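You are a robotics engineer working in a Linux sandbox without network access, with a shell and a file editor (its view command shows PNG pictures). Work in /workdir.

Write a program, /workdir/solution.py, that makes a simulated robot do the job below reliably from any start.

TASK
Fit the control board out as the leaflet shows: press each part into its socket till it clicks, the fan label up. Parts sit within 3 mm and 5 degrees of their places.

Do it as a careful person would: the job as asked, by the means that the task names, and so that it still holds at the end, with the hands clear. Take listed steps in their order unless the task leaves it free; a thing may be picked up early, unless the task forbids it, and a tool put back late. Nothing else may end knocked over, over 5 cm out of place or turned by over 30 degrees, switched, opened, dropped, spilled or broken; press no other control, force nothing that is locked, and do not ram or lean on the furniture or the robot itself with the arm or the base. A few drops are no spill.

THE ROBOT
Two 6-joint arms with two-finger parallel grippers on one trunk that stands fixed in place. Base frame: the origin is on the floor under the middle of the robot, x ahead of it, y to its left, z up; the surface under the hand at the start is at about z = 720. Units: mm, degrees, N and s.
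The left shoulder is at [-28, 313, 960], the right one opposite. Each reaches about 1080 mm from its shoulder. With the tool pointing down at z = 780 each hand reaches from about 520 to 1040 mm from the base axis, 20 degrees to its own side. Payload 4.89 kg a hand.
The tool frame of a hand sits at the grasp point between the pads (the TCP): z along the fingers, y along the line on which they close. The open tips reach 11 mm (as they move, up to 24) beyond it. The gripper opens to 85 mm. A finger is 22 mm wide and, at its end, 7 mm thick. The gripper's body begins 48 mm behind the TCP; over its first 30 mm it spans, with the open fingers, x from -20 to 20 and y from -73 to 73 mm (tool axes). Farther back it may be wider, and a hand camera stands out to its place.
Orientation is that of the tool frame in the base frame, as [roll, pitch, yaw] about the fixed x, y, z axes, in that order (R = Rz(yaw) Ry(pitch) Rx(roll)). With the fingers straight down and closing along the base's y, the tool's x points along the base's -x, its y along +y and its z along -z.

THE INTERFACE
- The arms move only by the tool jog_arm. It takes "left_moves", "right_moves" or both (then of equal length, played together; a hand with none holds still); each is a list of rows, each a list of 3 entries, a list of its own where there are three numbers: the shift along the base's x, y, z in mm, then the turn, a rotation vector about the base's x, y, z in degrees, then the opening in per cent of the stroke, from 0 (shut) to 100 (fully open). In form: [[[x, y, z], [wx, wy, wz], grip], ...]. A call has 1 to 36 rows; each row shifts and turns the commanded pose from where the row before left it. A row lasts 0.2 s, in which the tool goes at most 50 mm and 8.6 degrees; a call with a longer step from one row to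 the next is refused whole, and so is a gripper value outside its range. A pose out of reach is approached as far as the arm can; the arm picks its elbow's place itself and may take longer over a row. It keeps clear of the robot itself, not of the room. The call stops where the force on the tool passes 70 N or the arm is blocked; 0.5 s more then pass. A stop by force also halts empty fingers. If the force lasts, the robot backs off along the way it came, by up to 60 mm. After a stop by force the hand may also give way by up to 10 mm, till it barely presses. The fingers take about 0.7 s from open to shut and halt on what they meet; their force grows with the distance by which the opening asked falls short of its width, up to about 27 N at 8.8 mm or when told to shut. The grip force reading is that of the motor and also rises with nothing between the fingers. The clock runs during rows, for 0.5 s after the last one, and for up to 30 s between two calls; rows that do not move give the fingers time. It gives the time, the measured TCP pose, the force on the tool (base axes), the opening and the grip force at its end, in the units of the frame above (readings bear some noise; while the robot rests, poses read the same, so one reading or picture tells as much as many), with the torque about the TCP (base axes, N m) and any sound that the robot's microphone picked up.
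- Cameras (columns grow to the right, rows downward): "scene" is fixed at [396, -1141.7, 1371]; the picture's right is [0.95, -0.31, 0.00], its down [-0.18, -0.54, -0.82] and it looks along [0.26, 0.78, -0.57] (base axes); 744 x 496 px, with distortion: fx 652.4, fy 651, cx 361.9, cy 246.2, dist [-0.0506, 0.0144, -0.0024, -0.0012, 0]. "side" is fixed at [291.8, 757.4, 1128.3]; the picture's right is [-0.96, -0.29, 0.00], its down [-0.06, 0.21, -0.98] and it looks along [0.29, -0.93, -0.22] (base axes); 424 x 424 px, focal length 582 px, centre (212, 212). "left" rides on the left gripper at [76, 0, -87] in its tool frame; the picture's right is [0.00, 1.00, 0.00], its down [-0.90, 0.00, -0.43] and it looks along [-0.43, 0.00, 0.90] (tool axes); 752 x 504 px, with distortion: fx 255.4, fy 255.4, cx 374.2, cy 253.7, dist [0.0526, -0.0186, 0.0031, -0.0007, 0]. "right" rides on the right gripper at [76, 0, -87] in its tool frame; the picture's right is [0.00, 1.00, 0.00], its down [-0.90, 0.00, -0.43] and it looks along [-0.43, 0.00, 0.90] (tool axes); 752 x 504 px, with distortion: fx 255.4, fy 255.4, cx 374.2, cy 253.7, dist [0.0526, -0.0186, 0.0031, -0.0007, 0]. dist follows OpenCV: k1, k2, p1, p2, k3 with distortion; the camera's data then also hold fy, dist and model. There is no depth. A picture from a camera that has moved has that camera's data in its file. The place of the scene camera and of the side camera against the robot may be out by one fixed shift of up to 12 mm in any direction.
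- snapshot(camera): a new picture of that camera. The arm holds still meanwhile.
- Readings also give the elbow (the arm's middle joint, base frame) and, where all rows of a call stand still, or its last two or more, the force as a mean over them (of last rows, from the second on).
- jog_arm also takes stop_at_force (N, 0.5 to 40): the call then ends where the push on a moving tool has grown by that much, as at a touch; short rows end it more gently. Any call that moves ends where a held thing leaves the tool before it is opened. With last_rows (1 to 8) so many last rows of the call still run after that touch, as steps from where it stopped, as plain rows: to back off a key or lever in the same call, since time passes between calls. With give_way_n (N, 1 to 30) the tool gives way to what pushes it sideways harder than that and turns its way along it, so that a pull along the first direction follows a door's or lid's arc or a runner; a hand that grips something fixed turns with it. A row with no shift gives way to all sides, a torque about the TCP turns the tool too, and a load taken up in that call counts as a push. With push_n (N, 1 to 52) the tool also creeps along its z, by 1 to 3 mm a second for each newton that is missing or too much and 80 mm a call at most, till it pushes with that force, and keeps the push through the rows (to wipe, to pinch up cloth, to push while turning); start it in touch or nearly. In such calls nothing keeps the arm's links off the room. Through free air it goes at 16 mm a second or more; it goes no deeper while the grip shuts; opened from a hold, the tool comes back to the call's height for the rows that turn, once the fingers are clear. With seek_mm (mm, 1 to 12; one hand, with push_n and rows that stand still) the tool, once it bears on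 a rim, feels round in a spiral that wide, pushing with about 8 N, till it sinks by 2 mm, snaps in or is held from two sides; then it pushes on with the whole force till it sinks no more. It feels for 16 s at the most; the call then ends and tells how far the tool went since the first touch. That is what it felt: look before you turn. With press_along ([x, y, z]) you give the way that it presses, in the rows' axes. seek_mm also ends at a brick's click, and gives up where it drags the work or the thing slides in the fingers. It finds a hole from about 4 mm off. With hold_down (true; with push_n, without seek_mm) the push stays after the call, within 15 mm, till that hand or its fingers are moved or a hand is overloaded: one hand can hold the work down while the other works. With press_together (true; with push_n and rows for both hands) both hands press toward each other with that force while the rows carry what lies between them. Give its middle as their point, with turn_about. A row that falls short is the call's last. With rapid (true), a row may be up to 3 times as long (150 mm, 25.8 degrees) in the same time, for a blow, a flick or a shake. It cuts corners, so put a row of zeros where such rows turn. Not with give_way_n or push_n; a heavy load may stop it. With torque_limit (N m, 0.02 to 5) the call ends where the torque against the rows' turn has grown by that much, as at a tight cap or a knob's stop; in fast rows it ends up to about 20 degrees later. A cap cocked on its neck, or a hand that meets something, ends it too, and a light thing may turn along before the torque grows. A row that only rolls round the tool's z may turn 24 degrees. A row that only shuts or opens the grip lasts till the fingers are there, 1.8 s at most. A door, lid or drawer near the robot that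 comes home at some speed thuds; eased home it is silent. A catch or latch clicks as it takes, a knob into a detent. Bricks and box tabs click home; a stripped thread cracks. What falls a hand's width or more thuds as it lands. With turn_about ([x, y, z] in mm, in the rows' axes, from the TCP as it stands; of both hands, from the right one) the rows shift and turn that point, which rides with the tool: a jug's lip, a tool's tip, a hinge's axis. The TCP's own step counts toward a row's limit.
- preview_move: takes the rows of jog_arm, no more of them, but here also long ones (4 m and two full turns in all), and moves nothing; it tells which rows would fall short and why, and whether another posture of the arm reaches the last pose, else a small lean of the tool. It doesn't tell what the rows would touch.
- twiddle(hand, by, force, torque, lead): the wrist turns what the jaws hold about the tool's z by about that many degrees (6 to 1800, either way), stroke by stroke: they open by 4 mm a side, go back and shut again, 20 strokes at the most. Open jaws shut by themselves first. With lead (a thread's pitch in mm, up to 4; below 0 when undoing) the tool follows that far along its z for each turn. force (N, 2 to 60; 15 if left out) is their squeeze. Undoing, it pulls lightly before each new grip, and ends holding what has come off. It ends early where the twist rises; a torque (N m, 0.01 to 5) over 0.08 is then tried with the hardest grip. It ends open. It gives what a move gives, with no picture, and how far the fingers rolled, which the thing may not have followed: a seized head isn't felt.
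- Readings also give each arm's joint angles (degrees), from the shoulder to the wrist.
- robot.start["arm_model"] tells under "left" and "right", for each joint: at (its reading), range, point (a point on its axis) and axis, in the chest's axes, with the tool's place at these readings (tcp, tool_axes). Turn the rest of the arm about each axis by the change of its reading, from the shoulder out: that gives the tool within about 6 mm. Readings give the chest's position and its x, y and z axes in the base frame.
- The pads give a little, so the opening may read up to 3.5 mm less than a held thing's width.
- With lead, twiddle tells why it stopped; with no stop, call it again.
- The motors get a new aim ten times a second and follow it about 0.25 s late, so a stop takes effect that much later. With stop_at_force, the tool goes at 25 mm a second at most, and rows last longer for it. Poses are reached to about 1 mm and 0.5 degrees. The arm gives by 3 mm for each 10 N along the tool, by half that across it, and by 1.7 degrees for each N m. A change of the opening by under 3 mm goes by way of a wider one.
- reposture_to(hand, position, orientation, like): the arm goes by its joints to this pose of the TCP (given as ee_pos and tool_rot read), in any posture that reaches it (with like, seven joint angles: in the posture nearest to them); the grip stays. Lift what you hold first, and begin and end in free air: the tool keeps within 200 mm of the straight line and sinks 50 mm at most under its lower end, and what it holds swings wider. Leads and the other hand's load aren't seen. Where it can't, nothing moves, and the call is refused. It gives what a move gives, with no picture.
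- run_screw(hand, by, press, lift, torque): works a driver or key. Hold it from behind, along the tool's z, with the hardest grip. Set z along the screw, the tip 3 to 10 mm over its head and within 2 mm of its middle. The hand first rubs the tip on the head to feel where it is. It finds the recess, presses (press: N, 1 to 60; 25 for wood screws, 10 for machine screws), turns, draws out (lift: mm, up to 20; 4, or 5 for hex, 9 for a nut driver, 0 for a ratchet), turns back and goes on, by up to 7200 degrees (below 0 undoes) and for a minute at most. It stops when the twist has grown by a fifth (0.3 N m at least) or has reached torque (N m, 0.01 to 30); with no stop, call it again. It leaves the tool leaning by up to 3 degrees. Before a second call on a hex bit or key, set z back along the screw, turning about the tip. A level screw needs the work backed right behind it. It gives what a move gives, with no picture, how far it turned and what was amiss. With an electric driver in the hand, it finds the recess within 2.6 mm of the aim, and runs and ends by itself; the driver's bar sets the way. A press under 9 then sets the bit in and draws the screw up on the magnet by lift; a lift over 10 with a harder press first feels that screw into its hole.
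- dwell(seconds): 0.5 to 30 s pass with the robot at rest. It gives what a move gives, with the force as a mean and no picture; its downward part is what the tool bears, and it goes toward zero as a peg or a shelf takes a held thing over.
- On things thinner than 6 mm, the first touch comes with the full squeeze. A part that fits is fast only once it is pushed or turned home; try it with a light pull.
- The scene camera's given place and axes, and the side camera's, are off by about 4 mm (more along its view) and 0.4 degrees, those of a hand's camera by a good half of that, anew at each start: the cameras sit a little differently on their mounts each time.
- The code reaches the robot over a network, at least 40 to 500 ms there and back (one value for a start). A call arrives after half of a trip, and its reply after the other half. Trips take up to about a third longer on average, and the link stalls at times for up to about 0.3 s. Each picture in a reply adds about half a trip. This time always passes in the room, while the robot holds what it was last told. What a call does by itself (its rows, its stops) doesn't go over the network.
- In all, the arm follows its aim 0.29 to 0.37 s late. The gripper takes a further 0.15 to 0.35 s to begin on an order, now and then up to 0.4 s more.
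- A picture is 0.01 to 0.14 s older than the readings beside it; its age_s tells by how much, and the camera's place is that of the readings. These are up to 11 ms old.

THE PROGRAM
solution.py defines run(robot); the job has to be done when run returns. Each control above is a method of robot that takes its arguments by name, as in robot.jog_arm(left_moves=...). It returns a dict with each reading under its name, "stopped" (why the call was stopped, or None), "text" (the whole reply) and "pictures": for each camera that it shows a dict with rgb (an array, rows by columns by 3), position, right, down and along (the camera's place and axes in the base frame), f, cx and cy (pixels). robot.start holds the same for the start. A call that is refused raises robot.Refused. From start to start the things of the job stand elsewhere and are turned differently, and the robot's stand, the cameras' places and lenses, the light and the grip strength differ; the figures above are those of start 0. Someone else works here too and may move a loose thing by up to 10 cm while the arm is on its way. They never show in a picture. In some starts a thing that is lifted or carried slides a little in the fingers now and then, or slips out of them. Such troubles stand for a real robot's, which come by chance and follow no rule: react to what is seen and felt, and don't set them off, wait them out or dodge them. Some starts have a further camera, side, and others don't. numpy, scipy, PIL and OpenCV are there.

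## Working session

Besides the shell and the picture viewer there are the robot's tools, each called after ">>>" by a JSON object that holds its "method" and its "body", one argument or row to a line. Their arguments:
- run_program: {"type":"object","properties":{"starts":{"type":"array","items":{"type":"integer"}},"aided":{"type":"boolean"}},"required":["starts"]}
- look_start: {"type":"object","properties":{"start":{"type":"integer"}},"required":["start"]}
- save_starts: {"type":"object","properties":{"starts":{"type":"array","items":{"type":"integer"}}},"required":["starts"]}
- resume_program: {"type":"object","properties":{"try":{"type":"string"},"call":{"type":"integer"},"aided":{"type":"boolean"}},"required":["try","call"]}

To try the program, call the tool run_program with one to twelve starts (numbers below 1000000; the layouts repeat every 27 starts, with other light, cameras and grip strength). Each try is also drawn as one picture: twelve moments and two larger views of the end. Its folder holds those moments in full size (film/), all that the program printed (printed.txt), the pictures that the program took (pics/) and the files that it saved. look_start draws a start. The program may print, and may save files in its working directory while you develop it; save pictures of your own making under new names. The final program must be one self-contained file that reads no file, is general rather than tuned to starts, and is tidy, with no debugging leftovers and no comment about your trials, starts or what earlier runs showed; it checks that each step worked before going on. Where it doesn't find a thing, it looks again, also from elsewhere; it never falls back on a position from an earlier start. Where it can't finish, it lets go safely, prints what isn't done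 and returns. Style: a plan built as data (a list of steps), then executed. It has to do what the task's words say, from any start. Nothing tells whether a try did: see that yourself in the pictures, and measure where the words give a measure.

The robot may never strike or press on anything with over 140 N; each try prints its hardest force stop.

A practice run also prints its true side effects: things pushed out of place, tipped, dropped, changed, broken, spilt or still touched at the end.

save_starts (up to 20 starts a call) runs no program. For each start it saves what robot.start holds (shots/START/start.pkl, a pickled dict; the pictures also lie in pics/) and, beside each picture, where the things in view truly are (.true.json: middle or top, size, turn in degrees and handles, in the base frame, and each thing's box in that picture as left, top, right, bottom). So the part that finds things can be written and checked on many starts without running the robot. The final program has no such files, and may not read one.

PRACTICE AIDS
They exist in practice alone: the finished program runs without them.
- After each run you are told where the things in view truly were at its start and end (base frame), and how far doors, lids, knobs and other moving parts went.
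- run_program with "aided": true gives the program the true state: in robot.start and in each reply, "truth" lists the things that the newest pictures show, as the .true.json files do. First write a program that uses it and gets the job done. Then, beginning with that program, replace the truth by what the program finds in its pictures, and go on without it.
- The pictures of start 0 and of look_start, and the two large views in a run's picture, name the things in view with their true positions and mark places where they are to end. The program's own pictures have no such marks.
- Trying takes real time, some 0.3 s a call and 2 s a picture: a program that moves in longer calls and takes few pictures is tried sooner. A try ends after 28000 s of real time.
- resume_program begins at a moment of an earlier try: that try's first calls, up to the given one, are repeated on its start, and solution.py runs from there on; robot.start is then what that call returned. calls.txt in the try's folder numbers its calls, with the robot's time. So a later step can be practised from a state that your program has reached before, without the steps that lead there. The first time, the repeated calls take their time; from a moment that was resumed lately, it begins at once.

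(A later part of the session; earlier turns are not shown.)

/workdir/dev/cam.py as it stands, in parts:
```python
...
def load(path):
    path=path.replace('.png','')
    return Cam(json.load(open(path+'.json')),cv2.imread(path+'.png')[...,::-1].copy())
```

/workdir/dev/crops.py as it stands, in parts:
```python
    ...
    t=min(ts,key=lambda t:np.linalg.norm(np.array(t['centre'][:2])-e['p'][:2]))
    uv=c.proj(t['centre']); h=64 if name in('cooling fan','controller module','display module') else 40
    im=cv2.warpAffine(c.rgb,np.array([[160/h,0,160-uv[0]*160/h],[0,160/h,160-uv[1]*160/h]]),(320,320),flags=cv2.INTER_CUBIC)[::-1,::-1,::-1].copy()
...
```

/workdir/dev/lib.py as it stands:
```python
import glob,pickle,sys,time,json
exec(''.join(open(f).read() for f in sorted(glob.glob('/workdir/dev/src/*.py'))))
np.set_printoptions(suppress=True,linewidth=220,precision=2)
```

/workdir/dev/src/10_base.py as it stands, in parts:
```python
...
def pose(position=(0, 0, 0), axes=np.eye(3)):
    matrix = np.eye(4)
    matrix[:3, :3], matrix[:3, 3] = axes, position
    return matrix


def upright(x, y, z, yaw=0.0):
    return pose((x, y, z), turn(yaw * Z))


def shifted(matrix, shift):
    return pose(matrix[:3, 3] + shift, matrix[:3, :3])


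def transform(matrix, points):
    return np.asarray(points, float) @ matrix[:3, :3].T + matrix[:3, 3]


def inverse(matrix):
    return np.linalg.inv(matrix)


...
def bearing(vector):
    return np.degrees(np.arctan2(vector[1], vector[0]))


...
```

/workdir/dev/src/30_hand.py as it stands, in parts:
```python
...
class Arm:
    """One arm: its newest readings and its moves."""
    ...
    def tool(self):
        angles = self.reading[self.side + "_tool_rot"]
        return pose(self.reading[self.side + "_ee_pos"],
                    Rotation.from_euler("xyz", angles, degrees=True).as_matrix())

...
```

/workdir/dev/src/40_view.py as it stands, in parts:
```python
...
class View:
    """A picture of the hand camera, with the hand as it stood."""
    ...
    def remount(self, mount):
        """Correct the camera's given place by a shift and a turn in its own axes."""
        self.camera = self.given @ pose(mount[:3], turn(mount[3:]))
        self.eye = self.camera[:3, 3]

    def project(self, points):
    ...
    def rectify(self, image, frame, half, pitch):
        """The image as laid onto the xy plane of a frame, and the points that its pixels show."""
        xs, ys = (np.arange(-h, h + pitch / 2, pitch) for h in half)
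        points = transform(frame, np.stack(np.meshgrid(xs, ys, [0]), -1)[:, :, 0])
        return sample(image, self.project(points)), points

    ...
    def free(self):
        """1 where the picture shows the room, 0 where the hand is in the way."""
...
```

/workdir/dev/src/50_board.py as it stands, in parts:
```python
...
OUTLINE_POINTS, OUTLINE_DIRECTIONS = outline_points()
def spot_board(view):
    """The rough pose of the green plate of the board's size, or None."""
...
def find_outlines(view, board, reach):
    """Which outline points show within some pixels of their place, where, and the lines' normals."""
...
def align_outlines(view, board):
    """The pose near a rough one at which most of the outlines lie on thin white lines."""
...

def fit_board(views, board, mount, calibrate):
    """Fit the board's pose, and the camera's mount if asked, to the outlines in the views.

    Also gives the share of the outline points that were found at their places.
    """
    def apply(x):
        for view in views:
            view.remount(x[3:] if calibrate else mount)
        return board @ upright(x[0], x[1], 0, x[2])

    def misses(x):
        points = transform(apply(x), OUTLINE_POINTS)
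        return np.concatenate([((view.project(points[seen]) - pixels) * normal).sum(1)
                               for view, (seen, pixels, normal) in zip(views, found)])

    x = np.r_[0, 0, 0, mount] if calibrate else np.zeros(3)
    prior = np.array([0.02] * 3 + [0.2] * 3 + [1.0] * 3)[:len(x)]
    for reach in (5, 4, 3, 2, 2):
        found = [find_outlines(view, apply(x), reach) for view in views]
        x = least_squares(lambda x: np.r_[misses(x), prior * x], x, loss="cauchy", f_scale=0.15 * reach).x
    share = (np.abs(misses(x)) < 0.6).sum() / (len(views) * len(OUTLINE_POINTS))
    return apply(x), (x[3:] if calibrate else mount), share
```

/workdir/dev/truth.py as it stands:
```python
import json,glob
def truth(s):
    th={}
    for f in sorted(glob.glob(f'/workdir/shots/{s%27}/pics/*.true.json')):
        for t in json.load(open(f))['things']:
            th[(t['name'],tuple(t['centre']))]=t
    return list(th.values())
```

```bash
cd /workdir/dev; cat >> lib.py <<'E'
from truth import truth
def load_run(path,mount=np.zeros(6)):
    path='/workdir/runs/'+path
    L=pickle.load(open(path+'/log.pkl','rb')); V=[]
    for e in L:
        if 'rgb' not in e['pic']:
            e['pic']['rgb']=cv2.imread(f"{path}/pics/{e['n']:03d}_{e['cam']}.png")[...,::-1].copy()
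        class Rb: start=e['read']
        a=Arm(Rb,'right'); v=View(e['pic'],a.tool,a.width,mount); v.truth=e['truth']; v.n=e.get('n'); v.tag=e.get('tag'); V.append(v)
    return V
def montage(ims,cols,path='/workdir/pics/t.png',f=1):
    ims=[np.ascontiguousarray(i) for i in ims]; ims+=[ims[0]*0]*(-len(ims)%cols)
    im=np.vstack([np.hstack(ims[i:i+cols]) for i in range(0,len(ims),cols)])
    cv2.imwrite(path,cv2.resize(im,None,fx=f,fy=f,interpolation=cv2.INTER_AREA if f<1 else cv2.INTER_CUBIC)[...,::-1])
SURV=sorted(p.split('/')[-1] for p in glob.glob('/workdir/runs/011_*'))
E
python3 - <<'E'
from lib import *
ims=[]
for r in SURV:
    V=load_run(r)
    b=align_outlines(V[1],spot_board(V[0]))
    b,m,sh=fit_board(V[1:5],b,np.zeros(6),True); print(r,b[:2,3],round(bearing(b[:,0]),2),m,round(sh,2))
    b,m,sh=fit_board(V[1:],b,m,True); print('          all',b[:2,3],round(bearing(b[:,0]),2),m,round(sh,2))
    out=[]
    for dz in (-2,-1,0,1,2):
        bb,mm,sh=fit_board(V[1:],shifted(b,[0,0,dz]),m,True); out.append(round(sh,3))
    print('          ',out,[ (np.round((inverse(b)@fit_board([v],b,m,False)[0])[:2,3],1)).tolist() for v in V[1:]])
    ims.append((V[8].rgb*(.5+.5*V[8].free[...,None]))[::-1,::-1].astype(np.uint8)[60:])
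montage(ims,2)
E
```

```text
[ WARN:0@0.180] global loadsave.cpp:275 findDecoder imread_('/workdir/runs/011_start27/pics/003_right.png'): can't open/read file: check file path/integrity
Traceback (most recent call last):
  File "<stdin>", line 4, in <module>
  File "/workdir/dev/lib.py", line 10, in load_run
    e['pic']['rgb']=cv2.imread(f"{path}/pics/{e['n']:03d}_{e['cam']}.png")[...,::-1].copy()
                    ~~~~~~~~~~~~~~~~~~~~~~~~~~~~~~~~~~~~~~~~~~~~~~~~~~~~~~^^^^^^^^^^
TypeError: 'NoneType' object is not subscriptable
```

View /workdir/pics/t.png

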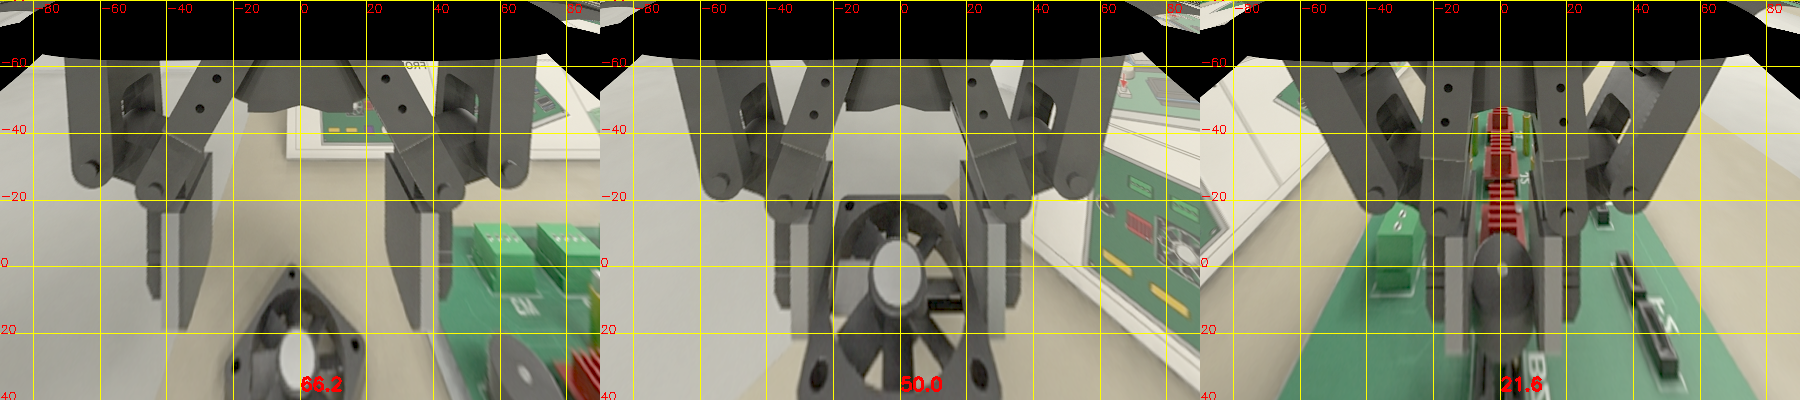

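```bash
cd /workdir/runs/011_start27; ls pics | grep -v json| tr '\n' ' '; head -5 calls.txt; head -3 trace.txt
```

```text
000_left.png 000_right.png 000_scene.png 000_side.png 004_right.png 006_right.png 009_right.png 012_right.png 014_right.png 017_right.png 019_right.png 022_right.png 024_right.png 027_right.png 029_right.png 1 3.0 s jog_arm
2 5.6 s jog_arm
3 5.8 s snapshot
4 9.7 s jog_arm
5 9.9 s snapshot
1 t=3.0 [435.9, -528.1, 1000.8] [180.0, 0.0, -179.9] F[-0.2, 0.1, -0.3] w85.3   
2 t=5.6 [601.1, -429.7, 1079.7] [-180.0, 12.0, 179.9] F[-0.3, 0.9, 0.3] w85.3   
4 t=9.7 [819.2, -392.6, 844.0] [-179.9, -0.2, 179.8] F[0.0, 0.0, 0.8] w85.3   
```

```bash
cd /workdir/dev; python3 - <<'E'
s=open('lib.py').read()
s=s.replace("    for e in L:\n","    files=sorted((f for f in glob.glob(path+'/pics/*.png') if not f.split('/')[-1].startswith('000_')),key=lambda f:int(f.split('/')[-1].split('_')[0]))\n    for k,e in enumerate(L):\n")
s=s.replace("""cv2.imread(f"{path}/pics/{e['n']:03d}_{e['cam']}.png")""","cv2.imread(files[k])")
open('lib.py','w').write(s)
E
python3 - <<'E'
from lib import *
ims=[]
for r in SURV:
    V=load_run(r)
    b=align_outlines(V[1],spot_board(V[0]))
    b,m,sh=fit_board(V[1:5],b,np.zeros(6),True); print(r,b[:2,3],round(bearing(b[:,0]),2),m,round(sh,2))
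    b,m,sh=fit_board(V[1:],b,m,True); print('        all',b[:2,3],round(bearing(b[:,0]),2),m,round(sh,2))
    out=[]
    for dz in (-2,-1,0,1,2):
        bb,mm,sh=fit_board(V[1:],shifted(b,[0,0,dz]),m,True); out.append(round(sh,3))
    print('     ',np.array(out)*100,[ (np.round((inverse(b)@fit_board([v],b,m,False)[0])[:2,3],1)).tolist() for v in V[1:]])
    ims.append((V[8].rgb*(.5+.5*V[8].free[...,None]))[::-1,::-1].astype(np.uint8)[60:])
montage(ims,2)
E
```

```text
011_start27 [ 782.62 -395.02] -89.94 [-0.12 -0.58  0.09 -0.19  0.08 -0.03] 0.47
        all [ 782.62 -395.03] -89.97 [ 0.49 -0.22  0.08 -0.1  -0.09 -0.07] 0.35
      [33.7 34.3 35.  34.7 33.6] [[0.2, 0.0], [-0.0, -0.0], [-0.0, 0.0], [-0.1, 0.1], [-0.3, 0.1], [0.0, 0.2], [0.2, 0.1], [-0.1, -0.0], [-0.0, 0.1], [0.1, -0.2]]
011_start28 [ 732.33 -345.51] -90.02 [-0.94 -0.78  2.74 -0.01 -0.33  0.09] 0.49
        all [ 732.33 -345.5 ] -90.0 [-1.14 -0.63  2.77  0.03 -0.28  0.09] 0.38
      [36.6 37.1 37.9 37.3 36.4] [[-0.1, 0.0], [0.0, -0.0], [-0.0, -0.1], [-0.0, 0.1], [-0.0, -0.1], [0.2, -0.3], [0.3, -0.1], [-0.0, 0.0], [-0.1, 0.1], [0.2, -0.2]]
011_start30 [ 732.91 -345.3 ] -89.41 [-1.8   0.85 -3.19 -0.15  0.67 -0.63] 0.5
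        all [ 732.93 -345.39] -89.97 [-0.82  1.27 -3.18 -0.04  0.28 -0.22] 0.4
      [38.9 39.  40.1 40.1 39. ] [[0.0, 0.1], [-0.0, -0.2], [-0.1, 0.0], [0.1, 0.1], [0.1, -2.0], [0.0, 0.0], [0.3, 0.0], [-0.1, 0.1], [0.0, -0.1], [-0.0, -0.0]]
011_start33 [ 582.97 -596.06] -89.43 [-1.34 -1.71  1.74 -0.16  0.51 -0.69] 0.52
        all [ 582.96 -596.16] -90.01 [-0.55 -1.14  1.73 -0.01  0.15 -0.25] 0.42
      [41.3 41.  41.8 42.7 41.7] [[0.0, -0.1], [-0.1, 0.0], [-0.0, 0.1], [0.2, 0.4], [0.1, 0.1], [0.2, 0.0], [0.7, 0.1], [-0.2, 0.1], [0.0, -0.1], [0.1, -0.1]]
011_start35 [ 833.38 -346.3 ] -90.05 [ 0.85  0.46  1.43 -0.45 -0.18  0.09] 0.42
        all [ 833.37 -346.27] -89.96 [ 0.7   0.96  1.46 -0.32 -0.11  0.01] 0.3
      [29.3 29.3 30.  29.6 28.8] [[-0.0, 0.1], [-0.0, 0.0], [0.0, 0.0], [0.0, 0.1], [0.0, -0.2], [0.0, -4.6], [0.7, -0.0], [-0.1, -0.0], [-0.1, -0.1], [0.2, -0.3]]
011_start39 [ 733.48 -396.36] -89.68 [-1.03  1.36  0.71 -0.27  0.42  0.06] 0.54
        all [ 733.48 -396.44] -89.99 [-0.02  1.87  0.75 -0.12  0.08  0.23] 0.44
      [42.5 42.8 43.8 43.4 41.7] [[0.1, -0.0], [-0.1, -0.1], [-0.1, 0.1], [0.1, 0.1], [-0.3, 0.1], [0.5, -0.3], [0.3, 0.1], [-0.1, -0.0], [-0.0, 0.1], [0.0, -0.2]]
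011_start41 [ 879.63 -393.82] -90.27 [ 0.47  0.48 -0.49 -0.44 -0.06  0.26] 0.3
        all [ 882.9  -396.45] -90.02 [-3.01  4.05  0.95  0.08  0.18  0.12] 0.41
      [38.7 40.5 41.  40.  38.6] [[0.0, 0.1], [-0.0, -0.1], [-0.1, 0.0], [-0.1, -0.0], [0.2, 0.2], [0.2, -0.5], [0.5, -0.4], [-0.1, 0.2], [0.1, -0.0], [0.1, -0.1]]
011_start43 [ 683.1 -394.8] -89.91 [-0.98 -2.55  4.41 -0.35  0.1   0.02] 0.47
        all [ 683.11 -394.83] -89.96 [-0.54 -2.08  4.41 -0.23 -0.03  0.02] 0.34
      [33.2 33.7 34.4 34.3 33.2] [[0.1, -0.0], [-0.0, -0.1], [-0.1, 0.1], [-0.1, 0.3], [-0.3, -0.5], [0.4, 0.0], [0.3, -0.1], [-0.1, 0.1], [0.1, -0.1], [0.0, -0.2]]
```

View /workdir/pics/t.png

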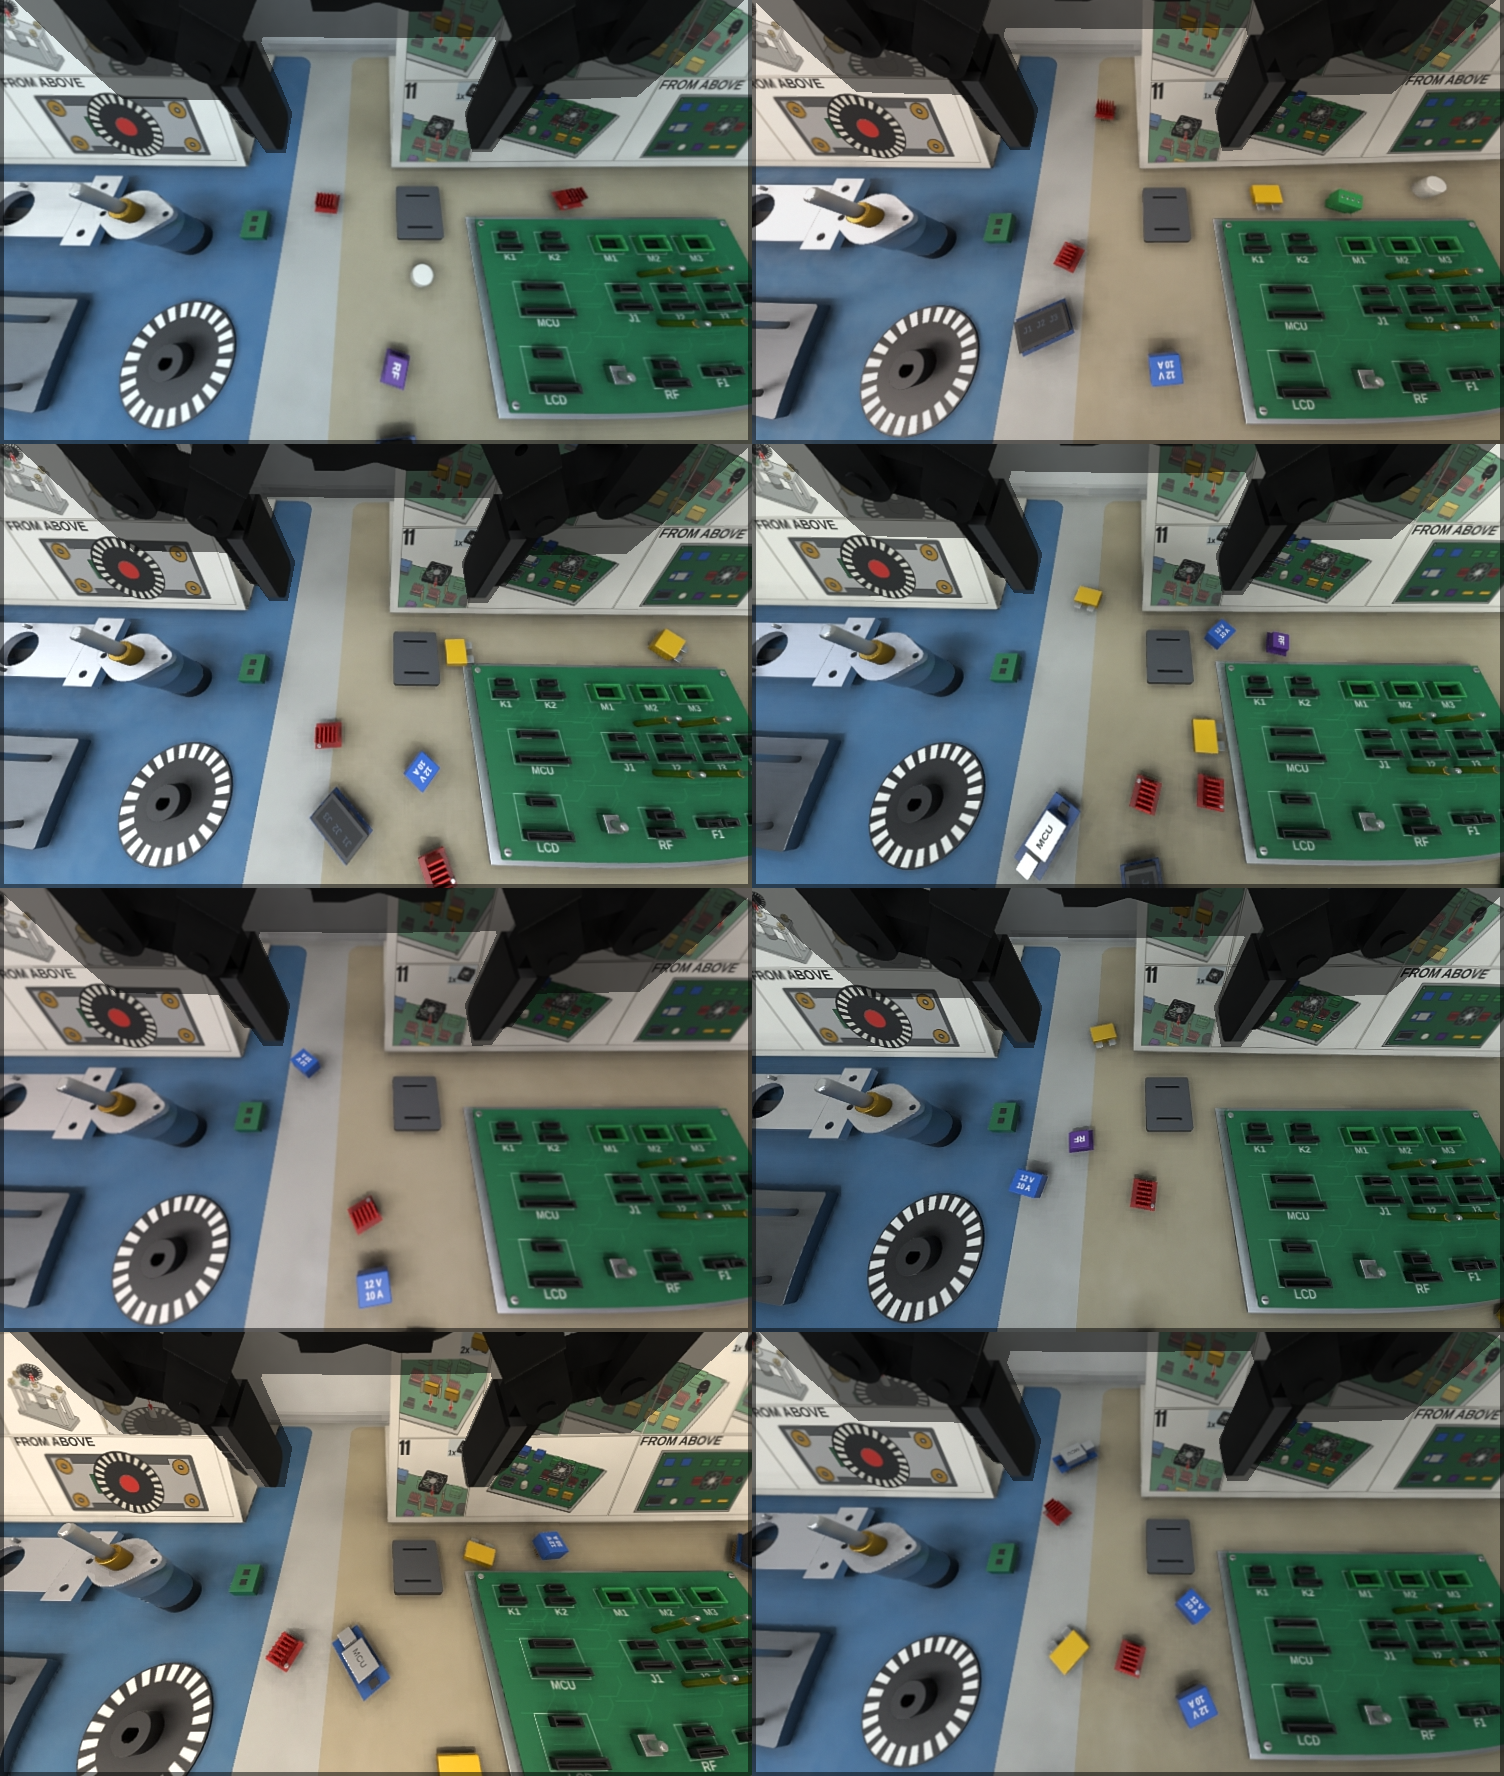

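```bash
cd /workdir/dev; python3 - <<'E'
s=open('src/50_board.py').read()
a=s.index('def fit_board')
s=s[:a]+'''def fit_board(views, board, mount):
    """Fit the board's pose and the camera's mount to the outlines in several views.

    Also gives, for each view, the share of the outline points found at their places.
    """
    def apply(x):
        for view in views:
            view.remount(x[3:])
        return board @ upright(x[0], x[1], 0, x[2])

    def misses(x):
        points = transform(apply(x), OUTLINE_POINTS)
        return [((view.project(points[seen]) - pixels) * normal).sum(1)
                for view, (seen, pixels, normal) in zip(views, found)]

    x, prior = np.r_[0, 0, 0, mount], np.repeat([0.02, 0.2, 1.0], 3)
    found = [find_outlines(view, align_outlines(view, board), 3) for view in views]
    for tolerance, reach in ((1.5, 3), (0.6, 2), (0.3, 2), (0.3, 2)):
        x = least_squares(lambda x: np.concatenate(misses(x) + [prior * x]), x,
                          loss="cauchy", f_scale=tolerance).x
        found = [find_outlines(view, apply(x), reach) for view in views]
    return apply(x), x[3:], [(np.abs(miss) < 0.6).sum() / len(OUTLINE_POINTS) for miss in misses(x)]


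'''
open('src/50_board.py','w').write(s)
E
python3 - <<'E'
from lib import *
cal={}
for r in SURV:
    V=load_run(r); t=time.time()
    b=align_outlines(V[1],spot_board(V[0]))
    b,m,sh=fit_board(V[1:4]+V[5:],b,np.zeros(6)); print(r,b[:2,3],round(bearing(b[:,0]),2),m,np.array(sh),round(time.time()-t))
    b,m,sh=fit_board(V[1:],b,m); cal[r]=(b,m)
pickle.dump(cal,open('cal.pkl','wb'))
r=SURV[3]; b,m=cal[r]; V=load_run(r,m)
acc=0;w=0
ims=[]
for k in (7,8,10):
    v=V[k]; cx,cy={7:(-300,-80),8:(-300,140),10:(250,140)}[k]
    im,pts=v.rectify(v.rgb,b@pose((cx,cy,-12)),(220,200),.7); im=np.ascontiguousarray(im[::-1])
    for x in range(-500,501,50):
        c=int((x-cx+220)/.7); cv2.line(im,(c,0),(c,600),(255,255,0),1); cv2.putText(im,str(x),(c,12),0,.4,(255,0,0),1)
    for y in range(-500,501,50):
        c=int((200-(y-cy))/.7); cv2.line(im,(0,c),(700,c),(255,255,0),1); cv2.putText(im,str(y),(0,c),0,.4,(255,0,0),1)
    ims.append(im); print(transform(inverse(b),v.eye))
montage(ims,3)
E
```

```text
011_start27 [ 782.61 -395.04] -89.97 [ 0.52 -0.06  0.08 -0.06 -0.09 -0.08] [0.5  0.48 0.51 0.06 0.28 0.16 0.53 0.44 0.16] 3
011_start28 [ 732.32 -345.51] -90.0 [-1.14 -0.56  2.78  0.04 -0.28  0.09] [0.53 0.5  0.53 0.05 0.33 0.19 0.55 0.53 0.16] 3
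011_start30 [ 732.91 -345.38] -89.98 [-0.9   1.39 -3.18 -0.01  0.29 -0.21] [0.51 0.55 0.54 0.12 0.34 0.19 0.58 0.53 0.29] 3
011_start33 [ 582.93 -596.14] -90.01 [-0.61 -0.94  1.77  0.04  0.16 -0.25] [0.54 0.59 0.54 0.12 0.38 0.2  0.54 0.56 0.38] 2
011_start35 [ 833.37 -346.26] -89.97 [ 0.67  1.07  1.5  -0.29 -0.11  0.01] [0.47 0.42 0.44 0.05 0.27 0.12 0.43 0.34 0.12] 2
011_start39 [ 733.46 -396.42] -90.0 [-0.06  1.97  0.78 -0.1   0.09  0.23] [0.56 0.58 0.54 0.2  0.37 0.25 0.55 0.49 0.39] 3
011_start41 [ 882.9  -396.46] -90.03 [-2.98  4.12  0.93  0.09  0.18  0.12] [0.53 0.53 0.49 0.16 0.38 0.18 0.54 0.53 0.35] 3
011_start43 [ 683.1  -394.83] -89.96 [-0.53 -1.89  4.41 -0.18 -0.03  0.02] [0.48 0.49 0.49 0.09 0.3  0.14 0.44 0.41 0.21] 3
[-225.88 -219.13  251.45]
[-229.79   -8.83  254.05]
[229.2   -3.   253.55]
```

View /workdir/pics/t.png

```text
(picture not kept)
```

```bash
cd /workdir/dev; ls src; python3 - <<'E'
from lib import *
cal=pickle.load(open('cal.pkl','rb'))
r=SURV[3]; b,m=cal[r]; V=load_run(r,m); v=V[1]
im,_=v.rectify(v.rgb,b,(145,95),.25); im=np.ascontiguousarray(im[::-1])
g=(im[...,1].astype(int)-im[...,0]>20); xs=np.where(g.mean(0)>.4)[0]*.25-145; ys=95-np.where(g.mean(1)>.4)[0]*.25; print(xs.min(),xs.max(),ys.min(),ys.max())
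# start-0 close-ups: recalibrate with the known board height
V6=load_run('006_start0'); b0=upright(782.6,-396.15,732,-90)
b0,m0,sh=fit_board(V6[:-1],b0,np.array([-1.78,-.6,-1.6,0,0,0])); print(b0[:2,3],bearing(b0[:,0]),m0,np.array(sh))
pickle.dump((b0,m0),open('cal0.pkl','wb'))
v=V6[-1]; v.remount(m0)
E
```

```text
10_base.py
20_data.py
30_hand.py
40_view.py
50_board.py
-131.25 119.25 -76.25 80.0
[ 782.59 -396.15] -89.98680238388549 [-1.77  1.63 -1.77  0.06 -0.07  0.16] [0.49 0.51 0.5  0.53 0.44 0.47 0.42 0.35 0.3  0.46 0.44 0.49 0.49 0.57 0.55 0.32 0.36 0.39 0.36 0.49 0.52]
```

```bash
cd /workdir/dev; python3 - <<'E'
from lib import *
b0,m0=pickle.load(open('cal0.pkl','rb'))
V=load_run('010_start0',m0); V5=load_run('005_start0',m0)
def tpose(v,name):
    t=min((t for t in v.truth if t['name']==name),key=lambda t:np.linalg.norm(np.array(t['centre'][:2])-v.tool[:2,3]))
    return upright(*t['centre'][:2],720,t['yaw']),t
ims=[]
def grid(v,F,half,label):
    im,_=v.rectify(v.rgb,F,half,half[0]/190); im=(255*(im[::-1]/255.)**.7).astype(np.uint8); im=cv2.resize(im,(380,300)); o=im.copy()
    for x in range(-30,31,5):
        c=int((x+half[0])/half[0]*190); cv2.line(o,(c,0),(c,300),(255,255,0) if x%10==0 else (0,255,255),1)
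    for y in range(-30,31,5):
        c=int((half[1]-y)/half[1]*150); cv2.line(o,(0,c),(380,c),(255,255,0) if y%10==0 else (0,255,255),1)
    im=cv2.addWeighted(im,.7,o,.3,0); cv2.putText(im,label,(2,12),0,.45,(255,0,0),1); ims.append(im)
face=dict([('controller module',(25,13)),('motor driver',(10,11)),('relay',(12,9.5)),('terminal plug',(11,8)),('display module',(22,15)),('radio module',(12,10)),('buzzer',(0,0)),('push-on knob',(0,0))])
for v in V:
    if '|' not in v.tag: continue
    name=v.tag.split('|')[0]
    if name not in face: continue
    if name=='buzzer' and v.tag.split('|')[2] not in('-43','47'): continue
    T,t=tpose(v,name); e=transform(inverse(T),v.eye); k=int(abs(e[1])>abs(e[0])); s=np.sign(e[k])
    n=np.eye(3)[k]*s; ax=np.cross(Z,n)
    h=28 if name in('controller module','display module') and k==1 else 19
    grid(v,T@pose(n*face[name][k]+[0,0,10],np.c_[ax,Z,n]),(h,h*150/190),f"{name[:6]} from {'-+'[int(s>0)]}{'xy'[k]} z0=10")
montage(ims,5)
E
```

```text
(no output)
```

View /workdir/pics/t.png

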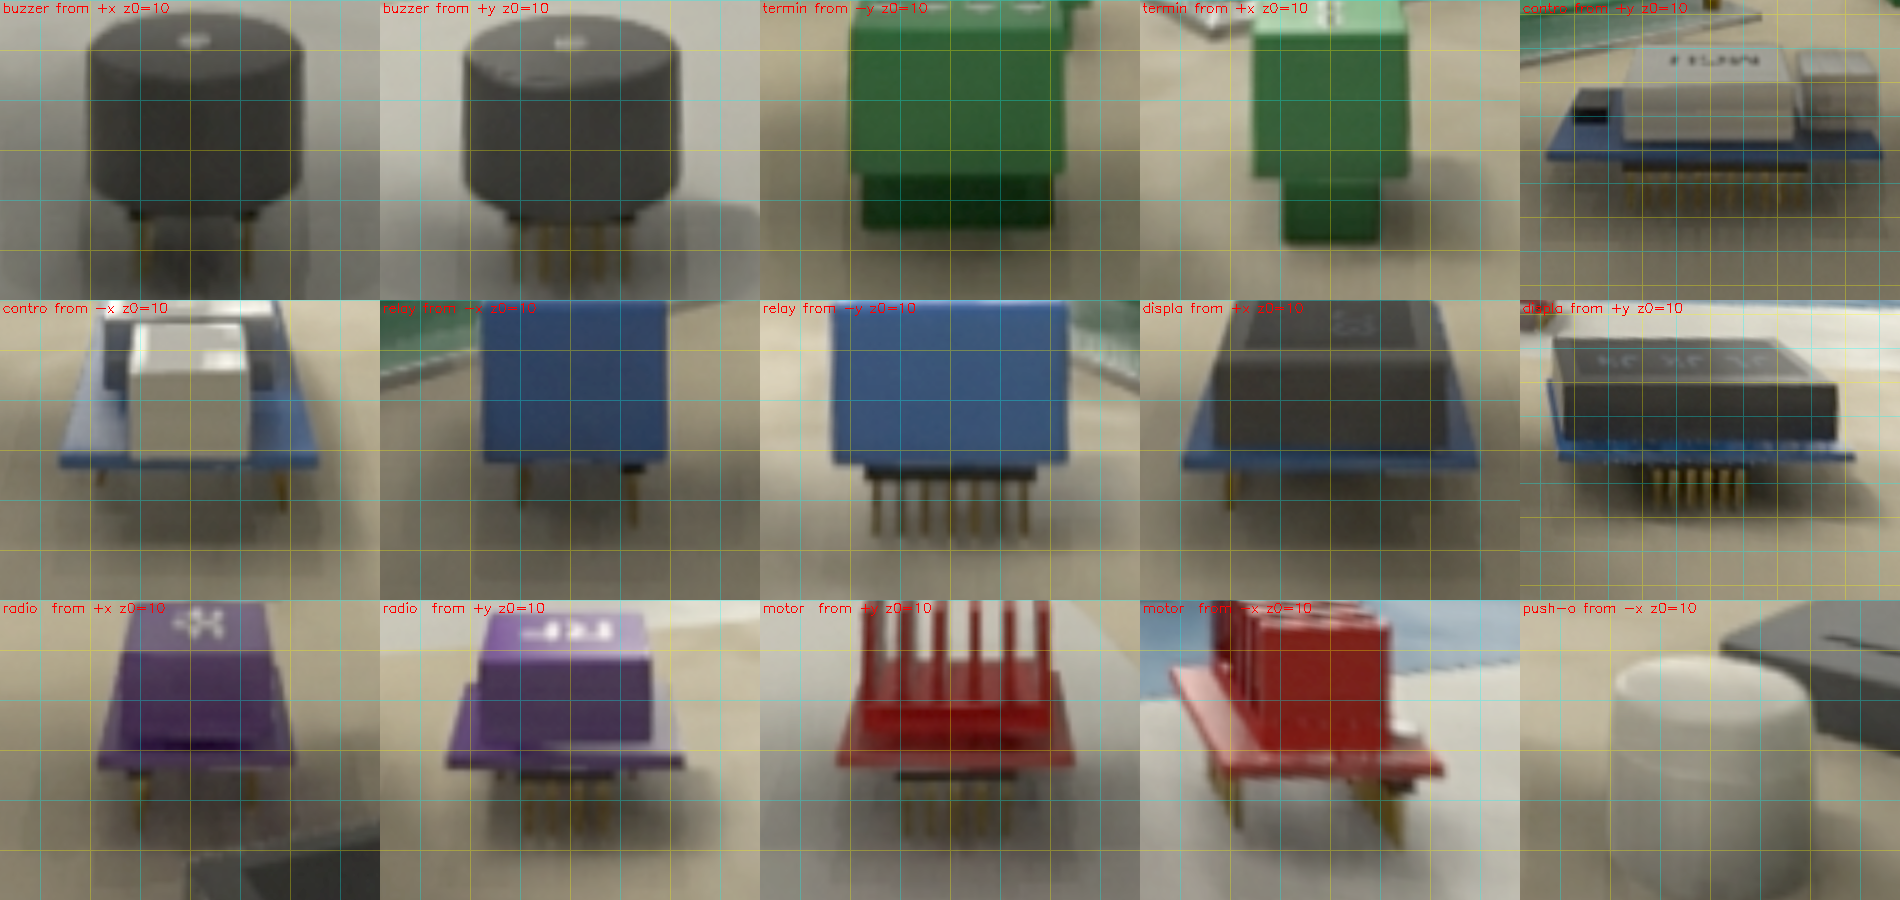

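```bash
cd /workdir/dev; python3 - <<'E'
from lib import *
b0,m0=pickle.load(open('cal0.pkl','rb'))
V5=load_run('005_start0',m0)
def tpose(v,name):
    t=min((t for t in v.truth if t['name']==name),key=lambda t:np.linalg.norm(np.array(t['centre'][:2])-v.tool[:2,3]))
    return upright(*t['centre'][:2],720,t['yaw']),t
ims=[]
def grid(v,F,half,label):
    im,_=v.rectify(v.rgb,F,half,half[0]/190); im=(255*(im[::-1]/255.)**.7).astype(np.uint8); im=cv2.resize(im,(380,380)); o=im.copy()
    for x in range(-30,31,5):
        c=int((x+half[0])/half[0]*190); cv2.line(o,(c,0),(c,380),(255,255,0) if x%10==0 else (0,255,255),1); cv2.line(o,(0,c),(380,c),(255,255,0) if x%10==0 else (0,255,255),1)
    im=cv2.addWeighted(im,.7,o,.3,0); cv2.putText(im,label,(2,12),0,.45,(255,0,0),1); ims.append(im)
want=[('controller module','0|76',19,28),('controller module','90|0',10,28),('motor driver','0|76',23,16),('motor driver','0|76',10.5,16),('relay','0|76',25,16),('terminal plug','-90|0',22,16),('display module','-90|0',19,25),('radio module','-90|0',19,16),('fuse','90|0',9,19),('fuse','90|0',5,19),('cooling fan','-90|0',14,28),('push-on knob','0|76',17,16),('buzzer','0|76',21,16)]
for name,tag,z,h in want:
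    v=[v for v in V5 if v.tag.startswith(name) and v.tag.endswith('|'+tag)][0]
    T,t=tpose(v,name); grid(v,T@pose((0,0,z)),(h,h),f"{name[:8]} z={z}")
montage(ims,5)
E
```

```text
(no output)
```

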